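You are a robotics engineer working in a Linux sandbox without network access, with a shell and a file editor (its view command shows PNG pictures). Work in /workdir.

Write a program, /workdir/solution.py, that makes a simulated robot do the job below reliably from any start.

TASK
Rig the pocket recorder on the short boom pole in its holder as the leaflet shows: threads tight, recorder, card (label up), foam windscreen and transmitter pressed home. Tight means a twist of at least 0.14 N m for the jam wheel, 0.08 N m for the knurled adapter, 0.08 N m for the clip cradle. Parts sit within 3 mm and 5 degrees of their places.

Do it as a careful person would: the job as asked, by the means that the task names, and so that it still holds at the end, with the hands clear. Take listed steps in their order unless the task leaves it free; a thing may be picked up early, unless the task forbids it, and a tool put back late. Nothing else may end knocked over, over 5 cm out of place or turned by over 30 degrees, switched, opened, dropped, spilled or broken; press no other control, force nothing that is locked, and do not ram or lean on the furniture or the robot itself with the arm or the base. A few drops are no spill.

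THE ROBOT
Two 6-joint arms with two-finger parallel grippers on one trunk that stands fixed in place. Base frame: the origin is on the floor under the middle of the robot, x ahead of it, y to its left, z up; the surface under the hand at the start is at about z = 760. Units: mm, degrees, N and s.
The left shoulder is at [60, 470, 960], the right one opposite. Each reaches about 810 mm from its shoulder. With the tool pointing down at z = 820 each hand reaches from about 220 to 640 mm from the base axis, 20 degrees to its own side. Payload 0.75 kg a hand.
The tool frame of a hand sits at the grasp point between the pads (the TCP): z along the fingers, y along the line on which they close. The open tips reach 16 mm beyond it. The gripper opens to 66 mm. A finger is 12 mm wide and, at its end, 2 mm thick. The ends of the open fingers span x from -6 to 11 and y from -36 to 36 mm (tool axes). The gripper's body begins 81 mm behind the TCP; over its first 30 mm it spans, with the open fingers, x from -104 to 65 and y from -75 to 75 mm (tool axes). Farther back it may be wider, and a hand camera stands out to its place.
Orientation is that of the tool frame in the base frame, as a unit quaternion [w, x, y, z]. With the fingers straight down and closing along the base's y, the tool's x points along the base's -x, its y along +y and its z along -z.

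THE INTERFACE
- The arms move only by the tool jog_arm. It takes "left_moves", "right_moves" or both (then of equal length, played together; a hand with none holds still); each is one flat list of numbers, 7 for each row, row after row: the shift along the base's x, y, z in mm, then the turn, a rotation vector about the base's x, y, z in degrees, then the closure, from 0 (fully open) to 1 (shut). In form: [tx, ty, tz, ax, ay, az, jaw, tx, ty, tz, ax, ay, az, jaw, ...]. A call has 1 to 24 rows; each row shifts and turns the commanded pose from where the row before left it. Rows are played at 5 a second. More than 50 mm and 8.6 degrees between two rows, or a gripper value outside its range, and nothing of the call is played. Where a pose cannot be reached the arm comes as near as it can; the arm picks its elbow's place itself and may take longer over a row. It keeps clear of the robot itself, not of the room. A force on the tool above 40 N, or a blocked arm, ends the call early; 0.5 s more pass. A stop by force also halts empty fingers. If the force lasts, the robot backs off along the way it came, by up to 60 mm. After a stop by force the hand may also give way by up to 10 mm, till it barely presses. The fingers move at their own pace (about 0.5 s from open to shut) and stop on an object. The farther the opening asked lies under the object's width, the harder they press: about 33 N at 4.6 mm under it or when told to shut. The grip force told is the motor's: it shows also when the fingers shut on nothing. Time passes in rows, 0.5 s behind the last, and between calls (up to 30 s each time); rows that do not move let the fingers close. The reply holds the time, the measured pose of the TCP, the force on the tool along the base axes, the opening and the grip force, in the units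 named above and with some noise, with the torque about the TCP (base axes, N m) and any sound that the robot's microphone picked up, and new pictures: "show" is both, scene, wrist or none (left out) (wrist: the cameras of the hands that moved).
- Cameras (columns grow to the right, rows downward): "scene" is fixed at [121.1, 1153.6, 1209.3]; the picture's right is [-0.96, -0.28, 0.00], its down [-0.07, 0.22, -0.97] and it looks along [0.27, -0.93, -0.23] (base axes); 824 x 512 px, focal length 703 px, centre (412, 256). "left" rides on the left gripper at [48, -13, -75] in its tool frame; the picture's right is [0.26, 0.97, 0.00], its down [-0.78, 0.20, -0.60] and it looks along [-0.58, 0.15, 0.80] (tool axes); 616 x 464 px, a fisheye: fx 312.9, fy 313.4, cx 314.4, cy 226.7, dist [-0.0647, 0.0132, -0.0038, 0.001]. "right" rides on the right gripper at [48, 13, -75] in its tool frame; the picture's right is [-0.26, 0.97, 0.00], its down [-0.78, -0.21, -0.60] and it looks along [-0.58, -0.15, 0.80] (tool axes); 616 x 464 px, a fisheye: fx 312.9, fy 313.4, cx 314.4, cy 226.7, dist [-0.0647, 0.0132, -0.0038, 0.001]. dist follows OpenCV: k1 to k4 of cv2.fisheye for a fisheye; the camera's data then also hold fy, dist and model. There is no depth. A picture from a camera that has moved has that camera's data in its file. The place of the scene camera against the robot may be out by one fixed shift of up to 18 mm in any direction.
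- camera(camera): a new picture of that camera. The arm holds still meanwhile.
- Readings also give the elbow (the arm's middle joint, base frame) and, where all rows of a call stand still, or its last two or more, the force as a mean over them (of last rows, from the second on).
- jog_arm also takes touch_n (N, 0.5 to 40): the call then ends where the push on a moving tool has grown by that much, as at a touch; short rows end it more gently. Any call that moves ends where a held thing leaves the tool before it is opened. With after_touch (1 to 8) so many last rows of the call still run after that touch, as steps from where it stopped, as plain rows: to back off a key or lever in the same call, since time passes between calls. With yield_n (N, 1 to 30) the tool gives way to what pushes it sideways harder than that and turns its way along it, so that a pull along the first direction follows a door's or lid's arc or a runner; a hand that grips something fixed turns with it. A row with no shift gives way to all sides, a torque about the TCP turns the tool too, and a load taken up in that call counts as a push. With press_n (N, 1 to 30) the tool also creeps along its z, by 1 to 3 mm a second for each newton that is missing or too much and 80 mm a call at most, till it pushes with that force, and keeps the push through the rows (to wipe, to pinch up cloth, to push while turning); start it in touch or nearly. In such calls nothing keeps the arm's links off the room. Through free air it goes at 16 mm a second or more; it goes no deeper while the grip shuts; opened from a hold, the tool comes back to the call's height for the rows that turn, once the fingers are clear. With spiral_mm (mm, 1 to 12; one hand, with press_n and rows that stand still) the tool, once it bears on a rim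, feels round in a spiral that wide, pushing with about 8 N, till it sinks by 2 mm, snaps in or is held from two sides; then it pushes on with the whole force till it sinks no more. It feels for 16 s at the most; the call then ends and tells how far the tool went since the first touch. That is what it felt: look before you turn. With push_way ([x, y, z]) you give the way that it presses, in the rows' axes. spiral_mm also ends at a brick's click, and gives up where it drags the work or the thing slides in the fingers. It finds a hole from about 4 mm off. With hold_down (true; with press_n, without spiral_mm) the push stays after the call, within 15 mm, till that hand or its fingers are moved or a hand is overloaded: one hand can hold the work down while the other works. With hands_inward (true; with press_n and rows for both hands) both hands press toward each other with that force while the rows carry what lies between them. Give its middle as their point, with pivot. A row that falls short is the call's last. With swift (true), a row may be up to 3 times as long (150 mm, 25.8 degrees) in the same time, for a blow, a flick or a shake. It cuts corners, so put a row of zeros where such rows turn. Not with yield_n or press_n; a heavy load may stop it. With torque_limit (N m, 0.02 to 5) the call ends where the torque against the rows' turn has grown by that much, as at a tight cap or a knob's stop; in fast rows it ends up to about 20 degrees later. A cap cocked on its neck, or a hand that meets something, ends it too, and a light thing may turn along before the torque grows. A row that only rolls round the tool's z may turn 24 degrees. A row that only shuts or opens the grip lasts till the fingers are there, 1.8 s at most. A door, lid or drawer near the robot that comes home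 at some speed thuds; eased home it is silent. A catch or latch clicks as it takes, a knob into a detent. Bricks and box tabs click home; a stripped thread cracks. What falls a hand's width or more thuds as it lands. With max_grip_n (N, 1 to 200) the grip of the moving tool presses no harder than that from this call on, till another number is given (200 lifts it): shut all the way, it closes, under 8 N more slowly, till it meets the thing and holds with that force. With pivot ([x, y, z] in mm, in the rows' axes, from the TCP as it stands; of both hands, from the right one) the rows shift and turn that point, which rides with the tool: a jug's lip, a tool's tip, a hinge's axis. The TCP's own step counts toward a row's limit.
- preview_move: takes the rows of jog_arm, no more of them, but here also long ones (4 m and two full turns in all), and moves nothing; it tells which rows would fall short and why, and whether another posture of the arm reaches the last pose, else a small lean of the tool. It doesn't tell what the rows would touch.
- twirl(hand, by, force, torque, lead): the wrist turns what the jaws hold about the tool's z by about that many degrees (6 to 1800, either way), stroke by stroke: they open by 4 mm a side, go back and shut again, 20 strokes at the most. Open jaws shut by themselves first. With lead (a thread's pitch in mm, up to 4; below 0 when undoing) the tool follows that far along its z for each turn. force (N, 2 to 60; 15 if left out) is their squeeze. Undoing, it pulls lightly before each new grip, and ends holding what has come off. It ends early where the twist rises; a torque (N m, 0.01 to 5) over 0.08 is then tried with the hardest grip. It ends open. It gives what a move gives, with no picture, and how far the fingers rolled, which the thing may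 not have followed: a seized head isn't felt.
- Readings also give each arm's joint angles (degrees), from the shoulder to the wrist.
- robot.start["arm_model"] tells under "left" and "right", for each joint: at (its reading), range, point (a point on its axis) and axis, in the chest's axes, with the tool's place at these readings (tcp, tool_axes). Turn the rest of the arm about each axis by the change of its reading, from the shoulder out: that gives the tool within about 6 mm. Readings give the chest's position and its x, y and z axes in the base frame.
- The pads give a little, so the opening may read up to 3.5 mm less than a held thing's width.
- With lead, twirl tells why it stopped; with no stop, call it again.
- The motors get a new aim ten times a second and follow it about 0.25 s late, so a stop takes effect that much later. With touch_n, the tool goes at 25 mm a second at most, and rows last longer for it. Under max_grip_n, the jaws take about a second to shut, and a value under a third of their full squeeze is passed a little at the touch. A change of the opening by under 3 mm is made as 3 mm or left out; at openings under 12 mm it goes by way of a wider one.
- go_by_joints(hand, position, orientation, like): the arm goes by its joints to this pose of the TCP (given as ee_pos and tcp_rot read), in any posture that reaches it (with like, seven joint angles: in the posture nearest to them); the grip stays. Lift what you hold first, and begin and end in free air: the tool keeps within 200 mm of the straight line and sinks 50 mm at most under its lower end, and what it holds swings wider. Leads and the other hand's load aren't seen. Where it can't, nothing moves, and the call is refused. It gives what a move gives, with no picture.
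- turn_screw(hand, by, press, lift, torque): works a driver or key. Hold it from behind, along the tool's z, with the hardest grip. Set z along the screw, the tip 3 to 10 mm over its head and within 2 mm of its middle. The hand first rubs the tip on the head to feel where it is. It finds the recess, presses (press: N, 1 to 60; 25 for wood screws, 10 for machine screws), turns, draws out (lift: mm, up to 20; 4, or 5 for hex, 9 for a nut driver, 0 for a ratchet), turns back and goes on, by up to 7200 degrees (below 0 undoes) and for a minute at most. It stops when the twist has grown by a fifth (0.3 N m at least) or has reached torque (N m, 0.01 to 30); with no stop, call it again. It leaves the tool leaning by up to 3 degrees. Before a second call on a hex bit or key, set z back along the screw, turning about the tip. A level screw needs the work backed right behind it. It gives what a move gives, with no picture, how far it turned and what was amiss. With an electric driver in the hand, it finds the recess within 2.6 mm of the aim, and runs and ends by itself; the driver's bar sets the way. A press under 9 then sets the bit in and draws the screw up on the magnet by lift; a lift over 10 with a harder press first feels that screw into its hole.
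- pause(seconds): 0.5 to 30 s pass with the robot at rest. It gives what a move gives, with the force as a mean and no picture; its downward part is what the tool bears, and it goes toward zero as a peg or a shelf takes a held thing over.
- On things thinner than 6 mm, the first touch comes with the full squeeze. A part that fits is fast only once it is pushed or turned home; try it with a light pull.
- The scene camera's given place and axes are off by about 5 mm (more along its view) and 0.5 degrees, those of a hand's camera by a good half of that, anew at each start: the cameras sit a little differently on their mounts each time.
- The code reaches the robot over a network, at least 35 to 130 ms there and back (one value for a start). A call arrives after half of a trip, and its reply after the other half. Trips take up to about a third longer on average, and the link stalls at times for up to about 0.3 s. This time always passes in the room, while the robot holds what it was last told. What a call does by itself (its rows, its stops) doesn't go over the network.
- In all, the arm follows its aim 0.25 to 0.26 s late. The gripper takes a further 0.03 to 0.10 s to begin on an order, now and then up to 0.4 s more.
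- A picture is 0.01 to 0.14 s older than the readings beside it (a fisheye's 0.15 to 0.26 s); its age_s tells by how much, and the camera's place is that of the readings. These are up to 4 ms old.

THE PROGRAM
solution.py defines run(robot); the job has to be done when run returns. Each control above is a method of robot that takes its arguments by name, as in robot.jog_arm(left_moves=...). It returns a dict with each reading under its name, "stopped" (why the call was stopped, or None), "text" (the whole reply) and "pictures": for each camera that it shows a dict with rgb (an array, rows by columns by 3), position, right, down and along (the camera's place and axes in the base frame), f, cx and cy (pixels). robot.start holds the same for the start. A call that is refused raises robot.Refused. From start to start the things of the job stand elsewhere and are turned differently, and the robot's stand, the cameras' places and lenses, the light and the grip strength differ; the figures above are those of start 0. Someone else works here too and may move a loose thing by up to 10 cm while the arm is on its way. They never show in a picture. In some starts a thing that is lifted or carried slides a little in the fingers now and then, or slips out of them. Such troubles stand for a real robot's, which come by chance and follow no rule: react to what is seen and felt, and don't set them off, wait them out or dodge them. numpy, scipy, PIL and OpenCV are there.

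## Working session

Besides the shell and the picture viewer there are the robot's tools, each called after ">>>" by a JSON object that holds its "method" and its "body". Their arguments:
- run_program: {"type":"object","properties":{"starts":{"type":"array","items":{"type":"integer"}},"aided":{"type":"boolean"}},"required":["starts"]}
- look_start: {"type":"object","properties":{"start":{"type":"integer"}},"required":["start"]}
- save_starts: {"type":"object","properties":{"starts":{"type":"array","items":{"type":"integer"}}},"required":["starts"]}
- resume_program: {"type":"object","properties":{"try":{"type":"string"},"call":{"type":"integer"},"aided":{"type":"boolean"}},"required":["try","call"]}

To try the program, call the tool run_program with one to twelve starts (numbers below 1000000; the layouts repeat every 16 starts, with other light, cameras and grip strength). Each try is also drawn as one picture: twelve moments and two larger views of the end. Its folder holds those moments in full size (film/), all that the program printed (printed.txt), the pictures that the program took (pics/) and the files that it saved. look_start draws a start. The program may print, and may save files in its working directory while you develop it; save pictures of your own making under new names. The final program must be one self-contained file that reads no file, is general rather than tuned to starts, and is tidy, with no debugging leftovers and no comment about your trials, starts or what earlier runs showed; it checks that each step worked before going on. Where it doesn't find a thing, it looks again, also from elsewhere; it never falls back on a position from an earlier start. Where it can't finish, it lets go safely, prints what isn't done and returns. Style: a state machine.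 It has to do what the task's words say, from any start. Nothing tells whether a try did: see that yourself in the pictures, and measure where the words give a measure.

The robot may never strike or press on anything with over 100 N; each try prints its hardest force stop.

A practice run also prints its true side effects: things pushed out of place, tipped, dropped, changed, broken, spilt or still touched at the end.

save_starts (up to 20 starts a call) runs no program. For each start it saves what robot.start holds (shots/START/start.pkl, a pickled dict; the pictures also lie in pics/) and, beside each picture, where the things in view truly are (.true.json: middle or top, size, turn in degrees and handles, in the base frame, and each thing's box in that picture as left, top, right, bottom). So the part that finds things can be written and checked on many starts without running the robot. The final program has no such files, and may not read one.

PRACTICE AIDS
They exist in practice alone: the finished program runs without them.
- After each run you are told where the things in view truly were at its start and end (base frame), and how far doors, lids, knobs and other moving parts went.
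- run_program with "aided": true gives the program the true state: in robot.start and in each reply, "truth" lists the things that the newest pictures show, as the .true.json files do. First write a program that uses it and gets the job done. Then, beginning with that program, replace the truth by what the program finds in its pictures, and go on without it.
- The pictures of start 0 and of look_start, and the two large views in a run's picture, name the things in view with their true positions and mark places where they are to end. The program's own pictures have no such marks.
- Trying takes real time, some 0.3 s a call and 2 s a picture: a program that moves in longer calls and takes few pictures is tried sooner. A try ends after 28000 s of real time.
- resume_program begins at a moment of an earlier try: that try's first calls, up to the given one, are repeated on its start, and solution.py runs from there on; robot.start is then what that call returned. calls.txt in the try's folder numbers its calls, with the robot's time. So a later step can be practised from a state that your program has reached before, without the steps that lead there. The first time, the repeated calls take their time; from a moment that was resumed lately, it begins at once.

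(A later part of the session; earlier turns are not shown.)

```bash
cd /workdir; cat src/80_rigging.py
```

```text
# ----------------------------------------------------------------------------------------------------------------------
# The threads
# ----------------------------------------------------------------------------------------------------------------------
class Thread:
    """Heights of a part's lower face: on the screw's end, where the thread begins, and when it is tight."""

    def __init__(self, rim, home, turns, pitch):
        self.rim, self.home, self.pitch = rim, home, pitch
        self.entry = home + turns * pitch


ADAPTER_HOME = STUD_SHOULDER + WHEEL_HEIGHT
THREADS = {"wheel": Thread(STUD_TOP, STUD_SHOULDER, 4, 1.59),
           "adapter": Thread(STUD_TOP, ADAPTER_HOME, 3, 1.59),
           "cradle": Thread(ADAPTER_HOME + ADAPTER_HEIGHT + 0.3, ADAPTER_HOME + ADAPTER_BODY, 4, 1.27)}
TWISTS = {"wheel": 0.25, "adapter": 0.12}
CRADLE_YAW, FIRST_TURN, STROKE_STEP = 180.0, 60.0, 7.5
CRANK_SPOT, CRANK_BITE, CRANK_FORCE = np.array([35.0, -37.0, CRADLE_FLOOR + 15.0]), 7.0, 9.5


class Screwer(Handler):
    def __init__(self, robot):
        super().__init__(robot)
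        self.to_turn, self.stop_yaw = {}, CRADLE_YAW

    def on_stud(self, height, yaw=0.0, offset=(0.0, 0.0)):
        return flat(*(self.parts["stud"][:2, 3] + offset), height, yaw)

    def fit_near(self, pictures, pieces, frame, spread, covers=()):
        """A fit from the expected place; if that is poor, the best of fits from other places and turns."""
        fit = Fit(pictures, pieces, frame, spread, (14, 10, 7, 5, 3, 2, 2), covers)
        if fit.quality < 0.45:
            guesses = [shifted(frame, shift) for shift in corners(np.arange(-24, 25, 8), np.arange(-24, 25, 8), (0,))]
            guesses += [swung(frame, self.parts["stud"][:3, 3], yaw * EZ) for yaw in range(10, 360, 10)]
            other = max((Fit(pictures, pieces, guess, spread, (14, 10, 7, 5, 3, 2, 2), covers) for guess in guesses),
                        key=lambda other: other.quality)
            if other.quality > fit.quality + 0.1:
                return other
        return fit

    def move_stud(self, place):
        shift = np.r_[place[:2], 0.0] - self.on_stud(0.0)[:3, 3]
        for name in ("holder", "stud", *self.to_turn):
            self.parts[name] = shifted(self.parts[name], shift)

    def fit_stack(self, pictures, below, covers=()):
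        """A fit of the stud with the parts that are tight on it."""
        pieces = SHAPES["stud"][1::2] if "adapter" in below else SHAPES["stud"]
        for name in below:
            pieces = pieces + moved(SHAPES[name], pose(THREADS[name].home * EZ))
        return self.fit_near(pictures, pieces, self.on_stud(0.0), loose((3.0, 3.0, 0.5), (0.1, 0.1, 0.5)), covers)

    def measure_stud(self, below):
        """Find the stud's axis from close by."""
        pictures = []
        for _ in range(3):
            pictures = self.views(self.on_stud(98.0)[:3, 3], 140.0, 2, pictures, elevation=35.0, without=("stud", *below))
            fit = self.fit_stack(pictures, below)
            note('stud', fit.frame[:3, 3], round(fit.quality, 2))
            if fit.quality > 0.3:
                return self.move_stud(fit.frame[:3, 3])
        raise Trouble("the stud was not seen")

    def start_thread(self, name):
        """Set a part on the screw's end and turn it till a light pull shows that it has caught."""
        thread = THREADS[name]
        self.to_turn.pop(name, None)
        below = list(THREADS)[:list(THREADS).index(name)]
        self.measure_stud(below)
        steps = ((thread.rim + 25.0, 0.0), (thread.rim, 0.0), (thread.entry, FIRST_TURN / 2), (thread.entry, FIRST_TURN))
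        yaws = [CRADLE_YAW] if name == "cradle" else np.arange(0.0, 360.0, 15.0)
        hand, way = self.fetch(name, np.array([[self.on_stud(z, yaw - turned) for z, turned in steps] for yaw in yaws]))

        def at(height, turned=0.0, offset=(0.0, 0.0)):
            return self.on_stud(height, yaw_of(way[0]) - turned, offset) @ inverse(hand.seat)

        first = max(thread.entry, thread.rim - 2.5)
        self.travel(hand, hand.calibration.joints(at(thread.rim + 18.0)))
        for attempt in range(6):
            offset = self.random.normal(0.0, 0.3 * attempt, 2)
            self.inspect(hand, carried=True)
            hand.slide(at(thread.rim + 6.0), 4.0)
            hand.settle(at(thread.rim + 3.5, 0.0, offset), hand.seat[:3, 3], across=0.5, along=1.5)
            sh(hand, 'over')
            for circles in ((), (2.4,), (2.4, 3.6)):
                hand.plunge(at(first - 1.5, 0.0, offset), hand.seat[:3, 3], -EZ, circles)
                self.inspect(hand)
                sh(hand, 'plunged')
                if hand.part[2, 3] < (first + 1.0 if circles else thread.rim - 2.5):
                    break
            offset = hand.part[:2, 3] - self.parts["stud"][:2, 3]
            if hand.part[2, 3] < thread.rim + 0.3 and norm(offset) < 4.0:
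                for _ in range(4 * (first > thread.entry)):
                    hand.push(at(thread.entry, 0.0, offset), hand.seat[:3, 3], -EZ, 1.0, lead=3.0)
                    sh(hand, 'sunk')
                    if hand.part[2, 3] < thread.entry + 1.0:
                        break
                low = max(thread.entry, hand.part[2, 3] - 2.0) - 1.5
                turning = [at(low, turned, offset) for turned in np.r_[0.0, np.linspace(0.0, FIRST_TURN, 11)]]
                hand.follow(hand.joints(np.array(turning)), free=False, strain=hand.strain(hand.seat[:3, 3], -2.5 * EZ))
                sh(hand, 'turned')
                low = hand.part[2, 3]
                hand.plunge(shifted(hand.tool, 7.0 * EZ), hand.seat[:3, 3], EZ)
                self.inspect(hand)
                sh(hand, 'pulled')
                if hand.part[2, 3] < min(low + 3.0, thread.entry + 3.5):
                    self.move_stud(self.on_stud(0.0, 0.0, 0.5 * offset)[:3, 3])
                    self.to_turn[name] = 360.0 * (thread.entry - thread.home) / thread.pitch - FIRST_TURN
                    self.release(hand)
                    self.parts[name] = self.on_stud(thread.entry, yaw_of(self.parts[name]))
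                    return
            hand.slide(shifted(hand.tool, (thread.rim + 10.0 - hand.part[2, 3]) * EZ), 4.0)
            hand.slide(at(thread.rim + 12.0))
        raise Trouble("the %s did not catch its thread" % name)

    def measure_height(self, name):
        """Look at a part on the stud from the side, and tell how far it stands over its seat."""
        frame, pictures = self.parts[name], []
        for _ in range(2):
            pictures = self.views(apply(frame, middle_of(name)), 150.0, 2, pictures, elevation=35.0,
                                  without=("stud", *THREADS))
            fit = self.fit_near(pictures, SHAPES[name], frame, loose(3.0, (0.3, 0.3, 8.0)))
            note('height', name, fit.frame[:3, 3], round(yaw_of(fit.frame), 1), round(fit.quality, 2))
            if fit.quality > 0.3:
                self.move_stud(fit.frame[:3, 3])
                self.parts[name] = flat(*fit.frame[:3, 3], yaw_of(fit.frame))
                return fit.frame[2, 3] - THREADS[name].home
        raise Lost("the %s was not seen on the stud" % name)

    def sweep(self, name):
        """The hand and the tool frames of the best clockwise stroke round a part that is down on the stud."""
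        azimuths = -STROKE_STEP * np.arange(48 + 20)
        boxes, best = self.boxes(name, "stud"), (-np.inf, None, None)
        centre = self.on_stud(THREADS[name].home)
        for hand in self.hands.values():
            for lean, spin, _ in corners(np.arange(0, 56, 5), (0, 180), (0,)):
                turns = tool_turns(azimuths, lean, spin)
                tools = centre @ (pinches(4.6 * EZ, turns, 6.5) if name == "wheel" else ring_grips(turns, 1.5, ADAPTER_BODY))
                ease = self.ease(hand, np.stack([tools[:-1], tools[1:]], axis=1), WIDTHS[name] + 13.0, boxes)
                q = hand.calibration.joints(tools)
                ease[np.abs(np.diff(q, axis=0)).max(axis=1) > 20.0] = -np.inf
                for count in (20, 16, 12, 8, 6):
                    worst = np.lib.stride_tricks.sliding_window_view(ease, count).min(axis=1)
                    for first in np.argsort(-worst)[:6]:
                        score = worst[first] + 0.1 * count - lean / 30.0
                        entry = np.array([tools[first] @ pose((0.0, 0.0, -40.0)), tools[first]])
                        if score > best[0] and np.isfinite(self.ease(hand, entry[None], OPEN, boxes)[0]):
                            best = (score, hand, tools[first:first + count + 1])
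        if best[1] is None:
            raise Trouble("no hand can turn the " + name)
        return best[1:]

    def stroke(self, hand, name, tools, friction):
        """Turn the gripped part along a stroke, in short steps where its seat may be near. True once it is tight."""
        index = firm = 0
        while index < len(tools) - 1:
            part = tools[index + 1:index + (7 if self.to_turn[name] > 150.0 and not firm else 2)]
            if not hand.follow(hand.joints(part), free=False) or not hand.holds(name, WIDTHS[name]):
                raise Trouble("the fingers lost the " + name)
            index, self.to_turn[name] = index + len(part), self.to_turn[name] - STROKE_STEP * len(part)
            if hand.twist - friction > TWISTS[name]:
                hand.wait(3)
            firm = firm + 1 if hand.twist - friction > TWISTS[name] else 0
            TW.append(hand.twist - friction)
            if firm == (1 if name == "wheel" else 3):
                return True
        return False

    def run_down(self, name):
        """Turn wheel or adapter stroke by stroke, till it stands a twist well over the one asked."""
        thread, pad, wide = THREADS[name], np.array([PAD, 0.0, 10.0]), WIDTHS[name] + 13.0
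        self.measure_height(name)
        hand, stroke = self.sweep(name)

        def tools():
            rise = thread.pitch * max(0.0, self.to_turn[name]) / 360.0
            return shifted(stroke, rise * (1.0 if name == "wheel" else 0.5) * EZ)

        note('sweep', name, hand.side, len(stroke) - 1, 'lean', round(180 - tilt_of(stroke[0])))
        self.travel(hand, hand.calibration.joints(tools()[0] @ pose((0.0, 0.0, -40.0))), wide)
        hand.look()
        hand.slide(tools()[0], 6.0)
        friction = []
        for part in np.array_split(tools()[1:], 6):
            hand.follow(hand.joints(part))
            friction.append(hand.twist)
        note('friction', np.array2string(np.array(friction), precision=2))
        tight = False
        while not tight:
            if self.to_turn[name] < -720.0:
                self.to_turn[name] = 0.0
                raise Trouble("the %s did not come tight" % name)
            hand.follow(hand.joints(tools()[-2::-1]))
            hand.settle(tools()[0], pad, across=1.0, along=1.2)
            hand.grip(0.0, 13.0 if name == "wheel" else 200.0)
            tight = self.stroke(hand, name, tools(), np.median(friction))
            note('stroke', CALLS[0], round(self.to_turn[name]), (100 * np.array(TW)).round().astype(int), hand.gap, TW.clear())
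            hand.relax()
            hand.grip(wide)
        self.parts[name] = self.on_stud(thread.home)
        self.withdraw(hand)
        if self.measure_height(name) > 1.3:
            raise Trouble("the %s is not down on its seat" % name)

    def crank_grip(self, riders):
        """The hand and its orientation with which the shut finger tips best go round the stud."""
        azimuth, lean, spin = corners(np.arange(-90, 91, 15), np.arange(0, 51, 5), (0, 180)).T
        turns = tool_turns(azimuth, lean, spin)
        spots = [apply(self.on_stud(THREADS["cradle"].entry, yaw), CRANK_SPOT) for yaw in range(0, 360, 30)]
        tools = pinches(np.array(spots + [spots[-1] + 30.0 * EZ]), turns[:, None], CRANK_BITE)
        boxes = self.boxes("stud", *THREADS, *riders)
        scores = {side: self.ease(hand, tools, 0.0, boxes) - lean / 20.0 - spin / 900.0 for side, hand in self.hands.items()}
        side = max(scores, key=lambda side: scores[side].max())
        if not np.isfinite(scores[side].max()):
            raise Trouble("no hand can turn the cradle")
        return self.hands[side], turns[scores[side].argmax()]

    def cradle_to_turn(self):
        """The count of what the cradle has still to turn, corrected by how it was last seen."""
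        self.to_turn["cradle"] += wrap(yaw_of(self.parts["cradle"]) - self.stop_yaw - self.to_turn["cradle"])
        return self.to_turn["cradle"]

    def crank(self, riders):
        """Drive the cradle round with the shut finger tips against the outside of a wing, till it stands a firm push."""
        def place(left):
            return self.on_stud(thread.home + thread.pitch * max(0.0, left) / 360.0, self.stop_yaw + left)

        def at(left, shift=np.zeros(3)):
            return pinches(apply(place(left), CRANK_SPOT + shift), rotation, CRANK_BITE)

        thread, tip = THREADS["cradle"], np.array([PAD, 0.0, TIP - CRANK_BITE])
        hand, rotation = self.crank_grip(riders)
        left, outward = self.cradle_to_turn() + 40.0, unit(CRANK_SPOT * (1, 1, 0))
        note('crank', hand.side, 'lean', round(180 - tilt_of(pose(rotation=rotation))), 'left', left)
        self.travel(hand, hand.calibration.joints(at(left, 30.0 * EZ)), 0.0)
        hand.look()
        hand.settle(at(left, 18.0 * EZ), tip, across=1.5)
        hand.slide(at(left), 5.0)
        force, crept, trim = 2.0, 0.0, np.zeros(3)
        while force <= CRANK_FORCE:
            if left < -500.0:
                raise Lost("the cradle did not come tight")
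            ahead = left - np.array([0.5, 1.0]) * (2.0 if force > 2.0 else 12.0 if left > 20.0 else 7.0)
            push = -force * about(2, self.stop_yaw + ahead + 15.0)[:, :, 0]
            hand.follow(hand.joints(np.array([at(angle, trim) for angle in ahead])), free=False, rest=int(force > 2.0),
                        strain=hand.strain(tip, push))
            spot = apply(inverse(place(left)) @ hand.tool, tip)
            gone = math.degrees(np.angle(complex(*CRANK_SPOT[:2]) / complex(*spot[:2])))
            missed = (norm(CRANK_SPOT[:2]) - norm(spot[:2])) * outward + (CRANK_SPOT[2] - spot[2]) * EZ
            trim = np.clip(0.8 * trim + 0.4 * missed, -3.0, 3.0)
            if force > 2.0 or gone < 3.0 or norm(missed) > 3.5: note('crank', CALLS[0], round(left), round(gone, 1), force, round(missed @ outward, 1), round(missed[2], 1), hand.force)
            left, crept = left - gone, crept + gone
            self.to_turn["cradle"] = min(left, self.to_turn["cradle"])
            if gone > (3.0 if force == 2.0 else 6.0) or crept > 15.0:
                force, crept = 2.0, 0.0
            elif force == 2.0 or gone < 1.5:
                force += 2.5
        hand.relax()
        hand.slide(at(left + 20.0), 4.0)
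        hand.slide(shifted(hand.tool, 30.0 * EZ))
        change = place(self.to_turn["cradle"]) @ inverse(self.parts["cradle"])
        for name in riders:
            self.parts[name] = change @ self.parts[name]

    def tighten_cradle(self):
        """The cradle is tight when it stands the push after all its turns, down on the adapter."""
        self.measure_height("cradle")
        self.crank(("cradle",))
        height, left = self.measure_height("cradle"), self.cradle_to_turn()
        if height > 3.0 or (left > 20.0 and (height > 0.8 or abs(wrap(left)) > 20.0)):
            raise Trouble("the cradle is not at its stop")
        self.stop_yaw, self.to_turn["cradle"] = yaw_of(self.parts["cradle"]), 0.0
        self.parts["cradle"][2, 3] = THREADS["cradle"].home
```

```bash
cd /workdir; cat src/85_pressing.py src/90_machine.py; cat dev/build.py dev/rec.py dev/x.py
```

```text
# ----------------------------------------------------------------------------------------------------------------------
# The push fits
# ----------------------------------------------------------------------------------------------------------------------
class Port:
    """Where a part sits on its host, how far it goes in along its -z, the push that starts it, and the hardest push
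    that the host stands without being held."""

    def __init__(self, host, home, depth, touch, force):
        self.host, self.home, self.depth, self.touch, self.force = host, home, depth, touch, force


PORTS = {"recorder": Port("cradle", pose((0.0, 9.8, CRADLE_FLOOR + 1.2)), 17.8, 2.0, 28.0),
         "card": Port("recorder", pose(SLOT - 24.4 * EX, np.column_stack([EY, EZ, EX])), 24.4, 1.5, 10.0),
         "foam": Port("recorder", pose((0.0, 57.3, 15.0), np.column_stack([-EX, EZ, EY])), 23.5, 2.5, 11.0),
         "transmitter": Port("recorder", pose(JACK + (0.0, 13.8, 0.8), np.column_stack([EX, EZ, -EY])), 13.8, 3.0, 5.0)}
# What is tried each time that a part stands at the rim of its port: a share of the starting push, and circles to rub in.
FEELING = ((0.0, ()), (0.3, ()), (1.0, ()), (1.0, (1.2,)), (1.0, (1.2, 2.4)), (1.4, (1.2,)), (1.4, ()))
FINGER_ENDS = corners((-0.8, 8.8), (-1.8, 1.8), (14.8,))


class Rigger(Screwer):
    def __init__(self, robot):
        super().__init__(robot)
        self.fitted, self.snapped, self.pressed, self.pops = set(), set(), set(), 0

    def heard(self, sound):
        return sum(hand.sounds.count(sound) for hand in self.hands.values())

    def home(self, name):
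        return self.parts[PORTS[name].host] @ PORTS[name].home

    def aimed(self, hand, out, offset=(0.0, 0.0)):
        """The tool frame that holds the load so far out of its home."""
        return self.home(hand.load) @ pose((*offset, out)) @ inverse(hand.seat)

    def standing(self, name, frame):
        """How far a part stands out of its home, and how far beside the way there."""
        place = (inverse(self.home(name)) @ frame)[:3, 3]
        return place[2], norm(place[:2])

    def guided(self, hand):
        """A narrow port decides where the load runs; steering against that would only jam it."""
        return (inverse(self.home(hand.load)) @ hand.part)[:2, 3] * (0.7 if hand.load in ("card", "transmitter") else 0.0)

    def sight(self, hand, carried=False):
        """Look at the load, and in the same picture at the recorder if that is where the load goes."""
        picture, name = self.inspect(hand, carried), hand.load
        if PORTS[name].host == "recorder":
            seen = picture.tool @ inverse(hand.tool)
            covers = self.covers("recorder", "holder", "stud") + [(SHAPES[name], picture.tool @ hand.seat)]
            fit = Fit([picture], SHAPES["recorder"], seen @ self.parts["recorder"], loose(1.2, 0.2), (8, 6, 4, 3, 2, 2),
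                      covers)
            note('sight', step_to(seen @ self.parts["recorder"], fit.frame), round(fit.quality, 2), round(fit.seen, 2))
            if fit.quality > 0.4 and fit.seen > 0.08:
                self.parts["recorder"] = inverse(seen) @ fit.frame

    def feel_in(self, hand, offset):
        """Move the load on toward its port, and feel round for the mouth where it meets the rim. True once it is in."""
        name, port, point, way = hand.load, PORTS[hand.load], hand.seat[:3, 3], -self.home(hand.load)[:3, 2]
        stands, out = 0, self.standing(name, hand.part)[0]
        while stands < len(FEELING):
            share, circles = FEELING[stands]
            force = share * port.touch * (out < port.depth + 3.0)
            if out > port.depth - 2.0:
                hand.plunge(self.aimed(hand, min(out - 1.0, port.depth - 0.5), offset), point, way, circles, force)
            else:
                hand.push(self.aimed(hand, 0.0, self.guided(hand)), point, way, force, min(port.depth - out, 3.5))
            rel(self, hand, 'enter %g %g' % (force, len(circles)))
            before, (out, beside) = out, self.standing(name, hand.part)
            stands += before - out < 0.6
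            if out < port.depth - 4.0:
                self.inspect(hand)
                out, beside = self.standing(name, hand.part)
                if out < port.depth - 3.0:
                    return beside < 4.0
                stands += 1
        return False

    def enter(self, hand):
        """Bring the load into the mouth of its port."""
        depth, way = PORTS[hand.load].depth, -self.home(hand.load)[:3, 2]
        self.travel(hand, hand.calibration.joints(self.aimed(hand, depth + 22.0)))
        self.sight(hand, carried=True)
        for attempt in range(4):
            offset = self.random.normal(0.0, 0.4 * attempt, 2)
            hand.slide(self.aimed(hand, depth + 12.0), 4.0)
            self.sight(hand)
            hand.settle(self.aimed(hand, depth + 7.0), hand.seat[:3, 3], way, across=0.6, tries=4)
            self.sight(hand)
            hand.settle(self.aimed(hand, depth + 3.5, offset), hand.seat[:3, 3], way, across=0.4, tries=4)
            rel(self, hand, 'near')
            if self.feel_in(hand, offset):
                return
            hand.relax()
            hand.slide(shifted(hand.tool, (self.standing(hand.load, hand.part)[0] - depth - 12.0) * way), 4.0, free=False)
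        raise Trouble("the %s did not go into its place" % hand.load)

    def insert(self, name):
        """Fetch a part and start it in its port."""
        if name not in self.fitted:
            self.snapped.discard(name)
            way = [self.home(name) @ pose(out * EZ) for out in (PORTS[name].depth + 22.0, PORTS[name].depth, 0.0)]
            self.enter(self.fetch(name, np.array([way]), (PORTS[name].host, "cradle"))[0])

    def line_up(self, hand):
        """Lower the recorder to the cradle's floor so that it misses the lip at the tail."""
        for _ in range(4):
            hand.settle(self.aimed(hand, 5.0), hand.seat[:3, 3], across=0.6)
            for _ in range(2):
                hand.plunge(self.aimed(hand, 1.0), hand.seat[:3, 3], -EZ)
                rel(self, hand, 'lined')
            if abs((inverse(self.home("recorder")) @ hand.part)[1, 3]) < 1.0:
                break

    def press(self, hand):
        """Push the load on, harder where it stands, till it snaps, leaves its way or stands the hardest push."""
        name, port, way = hand.load, PORTS[hand.load], -self.home(hand.load)[:3, 2]
        force, snaps, offset = 0.5 * port.touch, self.heard("snap"), self.guided(hand)
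        out, beside = self.standing(name, hand.part)
        while force <= port.force and out > -4.0 and beside < 5.0 and self.heard("snap") == snaps:
            hand.push(self.aimed(hand, 0.0, offset), hand.seat[:3, 3], way, force, np.clip(out, 1.0, 3.0))
            rel(self, hand, 'press %g' % force)
            before, (out, beside) = out, self.standing(name, hand.part)
            force += max(1.0, port.force / 10.0) * (before - out < 0.7)

    def touch(self, hand, name, way):
        """Set the shut finger tips on the outer end of a fitted part. Gives their place and the point that touches."""
        azimuth, lean, spin = corners(np.arange(0, 360, 15), np.arange(30, 91, 10), np.arange(0, 360, 45)).T
        turns = tool_turns(azimuth, lean, spin)
        turns = turns[turns[:, :, 2] @ way > 0.55]
        leads = np.exp(way @ turns @ FINGER_ENDS.T)
        tips = leads @ FINGER_ENDS / leads.sum(axis=1, keepdims=True)

        def tools():
            end = apply(self.parts[name], solid_points(name)[:, 2].max() * EZ)
            return pose(end - (turns @ tips[..., None])[..., 0], turns)

        steps = np.stack([shifted(tools(), -back * way) for back in (30.0, -5.0)], axis=1)
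        ease = self.ease(hand, steps, 0.0, self.boxes(name)) + 1.5 * turns[:, :, 2] @ way
        best = ease.argmax()
        if not np.isfinite(ease[best]):
            raise Trouble("the %s hand does not reach the %s" % (hand.side, name))
        note('touch', hand.side, turns[best][:, 2], turns[best][:, 0], ease[best])
        self.out.add(hand.side)
        self.go(hand, hand.calibration.joints(steps[best, 0]), 0.0)
        self.refit(name, [hand.look()], 1.5, 2.0)
        goal, tip = tools()[best], tips[best]
        hand.slide(shifted(goal, -8.0 * way), 5.0)
        hand.settle(shifted(goal, -4.0 * way), tip, way, across=1.0, angle=3.0)
        for _ in range(2):
            hand.plunge(goal, tip, way, force=1.0)
            note('touched', hand.miss(goal, tip), hand.force)
        return goal, tip

    def press_between(self):
        """Push the transmitter with the left finger tips while the right ones hold the rig against that at its nose."""
        left, right, way = self.hands["left"], self.hands["right"], -self.home("transmitter")[:3, 2]
        snaps = self.heard("snap")
        nose, tail = self.touch(right, "foam", -way), self.touch(left, "transmitter", way)
        hardest, force = min(24.0, left.strongest(tail[1], way), right.strongest(nose[1], way) + 4.0), 2.0
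        while force < hardest and self.heard("snap") == snaps and not (left.stopped or right.stopped):
            force = min(force + 2.5, hardest)
            right.push(*nose, -way, force - 4.0, 1.0)
            left.push(*tail, way, force, 1.0)
            note('between', CALLS[0], round(force, 1), right.miss(*nose)[:3], right.force, left.miss(*tail)[:3], left.force)
            if max(norm(right.miss(*nose)[:3]), norm(left.miss(*tail)[:3])) > 14.0:
                break
        for force in np.arange(force - 7.0, 0.0, -5.0):
            for hand, contact, sense in ((left, tail, 1.0), (right, nose, -1.0)):
                hand.push(*contact, sense * way, force, 0.0)
        left.relax()
        right.relax()
        left.slide(shifted(left.tool, -30.0 * way))
        right.slide(shifted(right.tool, 30.0 * way))

    def measure_recorder(self):
        """Look at the recorder in its cradle and at the stud below it, and take the cradle's turn from it."""
        frame, pictures = self.parts["recorder"], []
        for _ in range(2):
            pictures = self.views(apply(frame, middle_of("recorder")), 160.0, 2, pictures, elevation=50.0,
                                  without=("cradle", *PORTS))
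            covers = [(SHAPES[name], frame @ PORTS[name].home) for name in self.fitted - {"recorder"}]
            fit = self.fit_near(pictures, SHAPES["recorder"], frame, loose((2.0, 2.0, 3.0), (1.5, 1.5, 4.0)), covers)
            if fit.quality > 0.25:
                for name in self.fitted - {"recorder"}:
                    self.parts[name] = fit.frame @ inverse(frame) @ self.parts[name]
                self.parts["recorder"] = fit.frame
                self.parts["cradle"] = self.on_stud(THREADS["cradle"].home, yaw_of(fit.frame))
                stack = self.fit_stack(pictures, ("wheel", "adapter"), self.covers("holder", "stud", "wheel", "adapter"))
                if stack.quality > 0.3:
                    self.move_stud(stack.frame[:3, 3])
                note('recorder', step_to(self.home("recorder"), fit.frame), round(yaw_of(fit.frame), 1), round(fit.quality, 2), 'stack', stack.frame[:2, 3], round(stack.quality, 2))
                return
        self.fitted.discard("recorder")
        raise Lost("the recorder was not seen in the cradle")

    def measure_fit(self, name):
        """Look at a part in its port, and tell how far it is from its home."""
        self.measure_recorder()
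        if name == "recorder":
            out, beside = self.standing(name, self.parts[name])
            return max(out, 0.4 * beside)
        frame, pictures = self.home(name) @ pose(max(0.0, self.standing(name, self.parts[name])[0]) * EZ), []
        for _ in range(2):
            pictures = self.views(apply(frame, 28.0 * EZ if name == "card" else middle_of(name)), 150.0, 2, pictures,
                                  elevation=50.0, without=("cradle", "recorder", name))
            fit = max((Fit(pictures, SHAPES[name], frame @ pose(out * EZ), loose((1.5, 1.5, 3.0), 1.5),
                           (14, 10, 7, 5, 3, 2, 2), [(SHAPES["recorder"], self.parts["recorder"])])
                       for out in (0.0, -5.0, 5.0, 10.0)), key=lambda fit: fit.quality)
            note('fit', name, step_to(self.home(name), fit.frame), round(fit.quality, 2))
            if fit.quality > 0.25:
                self.parts[name] = fit.frame
                return self.standing(name, fit.frame)[0]
        self.fitted.discard(name)
        raise Lost("the %s was not seen in its place" % name)

    def is_home(self, name, pressed_twice):
        """A part is home if it has snapped and looks so; without the snap only after two pushes, and if it is very near."""
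        return self.measure_fit(name) < (2.5 if name in self.snapped else 1.2 if pressed_twice else -np.inf)

    def press_home(self, name):
        """Press a started part home, taking hold of it anew if need be, and see that it is there."""
        if name in self.pressed:
            return
        (hand, grip), snaps, again = self.holds[name], self.heard("snap"), name in self.fitted
        if hand.load or not self.is_home(name, False):
            if not hand.load and name != "transmitter":
                self.fitted.discard(name)
                self.take(hand, name, grip, WIDTHS[name])
            if hand.load:
                if name == "recorder":
                    self.line_up(hand)
                self.press(hand)
                self.release(hand)
            self.fitted.add(name)
            if name == "transmitter" and self.heard("snap") == snaps:
                self.press_between()
            if self.heard("snap") > snaps:
                self.snapped.add(name)
            if not self.is_home(name, again):
                raise Trouble("the %s is not home" % name)
        self.pressed.add(name)
        if name == "recorder":
            self.pops = self.heard("pop")

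    def keep_tight(self, always):
        """A push on one part may have undone the recorder's clip or the cradle's thread: see to that."""
        out, beside = self.standing("recorder", self.parts["recorder"])
        if self.heard("pop") > self.pops or out > 2.5 or beside > 5.0:
            self.pressed.discard("recorder")
            self.snapped.discard("recorder")
            raise Lost("the recorder has come loose")
        if always or self.cradle_to_turn() > 2.0:
            self.crank(("cradle", *self.fitted))
            self.measure_recorder()
            if self.cradle_to_turn() > 4.0:
                raise Trouble("the cradle is not at its stop")
# ----------------------------------------------------------------------------------------------------------------------
# The state machine
# ----------------------------------------------------------------------------------------------------------------------
# State: (action, its arguments, the next state, the state to go back to if the part is not where it was put).
STATES = {
    "find the parts": (Rigger.take_stock, (), "start the wheel", None),
    "start the wheel": (Rigger.start_thread, ("wheel",), "tighten the wheel", None),
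    "tighten the wheel": (Rigger.run_down, ("wheel",), "start the adapter", "start the wheel"),
    "start the adapter": (Rigger.start_thread, ("adapter",), "tighten the adapter", None),
    "tighten the adapter": (Rigger.run_down, ("adapter",), "start the cradle", "start the adapter"),
    "start the cradle": (Rigger.start_thread, ("cradle",), "tighten the cradle", None),
    "tighten the cradle": (Rigger.tighten_cradle, (), "set in the recorder", "start the cradle"),
    "set in the recorder": (Rigger.insert, ("recorder",), "press the recorder home", None),
    "press the recorder home": (Rigger.press_home, ("recorder",), "set in the card", "set in the recorder"),
    "set in the card": (Rigger.insert, ("card",), "press the card home", None),
    "press the card home": (Rigger.press_home, ("card",), "keep the rig tight", "set in the card"),
    "keep the rig tight": (Rigger.keep_tight, (False,), "set on the foam", "set in the recorder"),
    "set on the foam": (Rigger.insert, ("foam",), "press the foam home", None),
    "press the foam home": (Rigger.press_home, ("foam",), "set in the transmitter", "set on the foam"),
    "set in the transmitter": (Rigger.insert, ("transmitter",), "press the transmitter home", None),
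    "press the transmitter home": (Rigger.press_home, ("transmitter",), "leave the rig tight", "set in the transmitter"),
    "leave the rig tight": (Rigger.keep_tight, (True,), None, "set in the recorder"),
}
TRIES = 6


def work(rigger, state):
    """Go through the states; a state that fails is tried again. Gives the state that could not be done, if any."""
    failures = dict.fromkeys(STATES, 0)
    while state:
        action, arguments, following, earlier = STATES[state]
        enter_state(rigger, state)
        try:
            action(rigger, *arguments)
            state = following
        except (Trouble, ArithmeticError, LookupError, ValueError, cv2.error) as trouble:
            print("%s: %s" % (state, trouble))
            note('TROUBLE', CALLS[0], state, trouble, '' if isinstance(trouble, Trouble) else 'Error ' + traceback.format_exc())
            failures[state] += 1
            rigger.upset.update(arguments)
            rigger.let_go(keep=failures[state] % 2 == 1 and failures[state] < TRIES and not isinstance(trouble, Slid))
            if failures[state] == TRIES:
                return state
            if isinstance(trouble, Lost) and earlier:
                state = earlier
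    return None


def run(robot):
    rigger = Rigger(robot)
    stuck = work(rigger, "find the parts")
    rigger.clear_hands()
    print("Not done: " + ", ".join(list(STATES)[list(STATES).index(stuck):]) if stuck else "The recorder is rigged.")
import glob,sys,base64,zlib
parts=[open(f).read() for f in sorted(glob.glob('/workdir/src/*.py'))]
for f in sys.argv[1:]:
    if ':' in f:
        run,call=f.split(':'); d=glob.glob(f'/workdir/runs/{run}*')[0]
        parts.append('RESUMED_AT=%s\nSTATE=%r'%(call,base64.b64encode(zlib.compress(open(f'{d}/state_{call}.pkl','rb').read())).decode()))
    else: parts.append(open(f).read())
open('/workdir/solution.py','w').write('\n\n\n'.join(p.strip('\n') for p in parts)+'\n')
import pickle, time, traceback
LOG = []
_out = open('notes.txt', 'w')
np.set_printoptions(linewidth=200, suppress=True, precision=1)


def note(*a):
    print(*a, file=_out, flush=True)


_look = Hand.look


def _logged_look(self, cells=0):
    guess = self.tool @ self.calibration.mount
    p = _look(self, cells)
    LOG.append(dict(side=self.side, rgb=p.rgb, lens=dict(f=p.focal[0], fy=p.focal[1], cx=p.centre[0], cy=p.centre[1], dist=p.dist),
                    frame=p.frame, tool=p.tool, located=p.located, gap=self.gap, gain=self.gain, q=self.q, load=self.load, seat=self.seat,
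                    call=CALLS[0], time=self.time, truth=self.robot.last.get('truth')))
    note('look', len(LOG) - 1, 'call', CALLS[0], self.side, p.located, small_steps(guess, p.frame))
    return p


Hand.look = _logged_look
CALLS = [0]


class Counted:
    def __init__(self, robot):
        self.robot, self.start, self.Refused = robot, robot.start, robot.Refused

    def __getattr__(self, name):
        def call(**k):
            CALLS[0] += 1
            r = getattr(self.robot, name)(**k)
            self.__dict__['last'] = r
            t = [l for l in r['text'].split('\n') if not (l.startswith(('time', 'left_', 'right_', 'chest', 'stops so')) or 'joints allow' in l)]
            if name != 'camera' and (t or r.get('stopped')):
                note('   call', CALLS[0], name, r.get('stopped'), t)
            return r
        return call


def off_truth(B, name, frame):
    """fitted middle minus true centre, fitted and true tilt"""
    for t in LOG[-1].get('truth') or []:
        if t['name'] == NAMES[name]:
            pts = apply(frame, solid_points(name))
            return 'TRUTH %s tilt %d/%d' % (apply(frame, middle_of(name)) + TRUE_BOARD(ROBOT[0]) - t['centre'], tilt_of(frame), t['tilt'])
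    return ''


def dump():
    for e in LOG:
        if not isinstance(e['rgb'], bytes):
            e['rgb'] = cv2.imencode('.png', e['rgb'])[1].tobytes()
    pickle.dump(LOG, open('log.pkl', 'wb'))
    pickle.dump(READS, open('reads.pkl', 'wb'))


_run = run


def experiment(robot):
    ROBOT.append(robot)
    if 'STATE' in globals():
        B = restore(robot, STATE)
        B.__class__ = Rigger
        print('stuck', work(B, B.extra['state']))
        for side in list(B.out): B.park(B.hands[side])
    else:
        _run(robot)


ROBOT, TW = [], []


def enter_state(B, state):
    B.extra = dict(state=state)
    if CALLS[0] and 'truth' in ROBOT[0].start:
        r = ROBOT[0].camera(camera=list(B.out)[0])
        for t in r.get('truth', []):
            if t['name'] in [NAMES[k] for k in NAMES if k in PREVIOUS[0] or (k == 'adapter' and 'tighten the cradle' == PREVIOUS[0]) or (k == 'cradle' and 'press' in PREVIOUS[0])]: note('   TRUE', t['name'], t['centre'], t['yaw'], t['tilt'])
    PREVIOUS[0] = state
    checkpoint(B, state + ' t=%d' % max(h.time for h in B.hands.values()))


PREVIOUS = ['']


def run(robot):
    try:
        experiment(Counted(robot))
    except Exception:
        note(traceback.format_exc())
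        print(traceback.format_exc()[-600:])
    dump()


def state_of(B):
    return dict(board=B.board, parts=B.parts, fixtures=B.fixtures, out=B.out, to_turn=B.to_turn, fitted=B.fitted, pressed=B.pressed, snapped=B.snapped, pops=B.pops, upset=B.upset, slides=B.slides, stop_yaw=B.stop_yaw, holds={k: (h.side, g) for k, (h, g) in B.holds.items()}, extra=getattr(B, 'extra', {}),
                hands={s: {k: v for k, v in h.__dict__.items() if k not in ('robot', 'reply', 'calibration', 'kinematics')}
                       | dict(cal={k: v for k, v in h.calibration.__dict__.items() if k != 'kinematics'}, kin=h.kinematics.__dict__)
                       for s, h in B.hands.items()})


def checkpoint(B, tag=''):
    pickle.dump(state_of(B), open('state_%d.pkl' % CALLS[0], 'wb'))
    note('CHECKPOINT', CALLS[0], tag)


def restore(robot, text):
    import base64, zlib
    s = pickle.loads(zlib.decompress(base64.b64decode(text)))
    B = Bench.__new__(Bench)
    B.board, B.parts, B.fixtures, B.out, B.extra = s['board'], s['parts'], s['fixtures'], s['out'], s['extra']
    B.random, B.hands, B.pictures = np.random.default_rng(1), {}, []
    for side, d in s['hands'].items():
        h = B.hands[side] = Hand.__new__(Hand)
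        h.kinematics = Kinematics.__new__(Kinematics)
        h.kinematics.__dict__.update(d.pop('kin'))
        h.calibration = Calibration.__new__(Calibration)
        h.calibration.__dict__.update(d.pop('cal'), kinematics=h.kinematics)
        h.__dict__.update(d, robot=robot)
    CALLS[0] = RESUMED_AT
    B.to_turn = s.get('to_turn', {'wheel': 1380.0})
    B.fitted, B.slides, B.stop_yaw = s.get('fitted', set()), s['slides'], s['stop_yaw']
    B.pressed, B.pops, B.snapped = s['pressed'], s['pops'], s.get('snapped', set())
    B.upset = s.get('upset', set())
    B.holds = {k: (B.hands[side], g) for k, (side, g) in s.get('holds', {}).items()}
    return B


def true_of(robot, B, name):
    for t in robot.camera(camera='scene').get('truth', []):
        if name in t['name']:
            return np.array(t['centre']) - TRUE_BOARD(robot), t['yaw'], t['tilt']


def TRUE_BOARD(robot, keep=[]):
    if not keep:
        for t in robot.start['truth']:
            if t['name'] == 'work board':
                keep.append(np.array([t['centre'][0], t['centre'][1], 771.0]))
    return keep[0]


READS = []
_send = Hand.send


def _logged_send(self, *a, **k):
    r = _send(self, *a, **k)
    READS.append(dict(side=self.side, call=CALLS[0], q=self.q, aim=self.aim, force=self.force, moment=self.moment, gap=self.gap))
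    return r


Hand.send = _logged_send
def tr(robot, name, cam='right'):
    r = robot.camera(camera=cam)
    for t in r['truth']:
        if t['name'] in [NAMES.get(n, n) for n in name.split()]:
            note('   TRUE', t['name'], t['centre'], t['yaw'], t['tilt'])


NAMES = {'wheel': 'jam wheel', 'adapter': 'knurled adapter', 'cradle': 'clip cradle', 'recorder': 'pocket recorder', 'card': 'recorder card',
         'foam': 'foam windscreen', 'transmitter': 'plug-in transmitter', 'pole': 'short boom pole'}


def sh(h, tag):
    note(tag, 'c', CALLS[0], 'part', (h.tool @ h.seat)[:3, 3], 'tilt %.1f' % tilt_of(h.tool @ h.seat), 'yaw %.1f' % yaw_of(h.tool @ h.seat), 'F', h.force, 'spin %.2f' % (h.moment @ h.tool[:3, 2]), 'Mz %.2f' % h.moment[2], 'gap', h.gap)


def rel(B, h, tag):
    note(tag, CALLS[0], step_to(B.home(h.load), h.part), 'F', h.force, h.gap)
```

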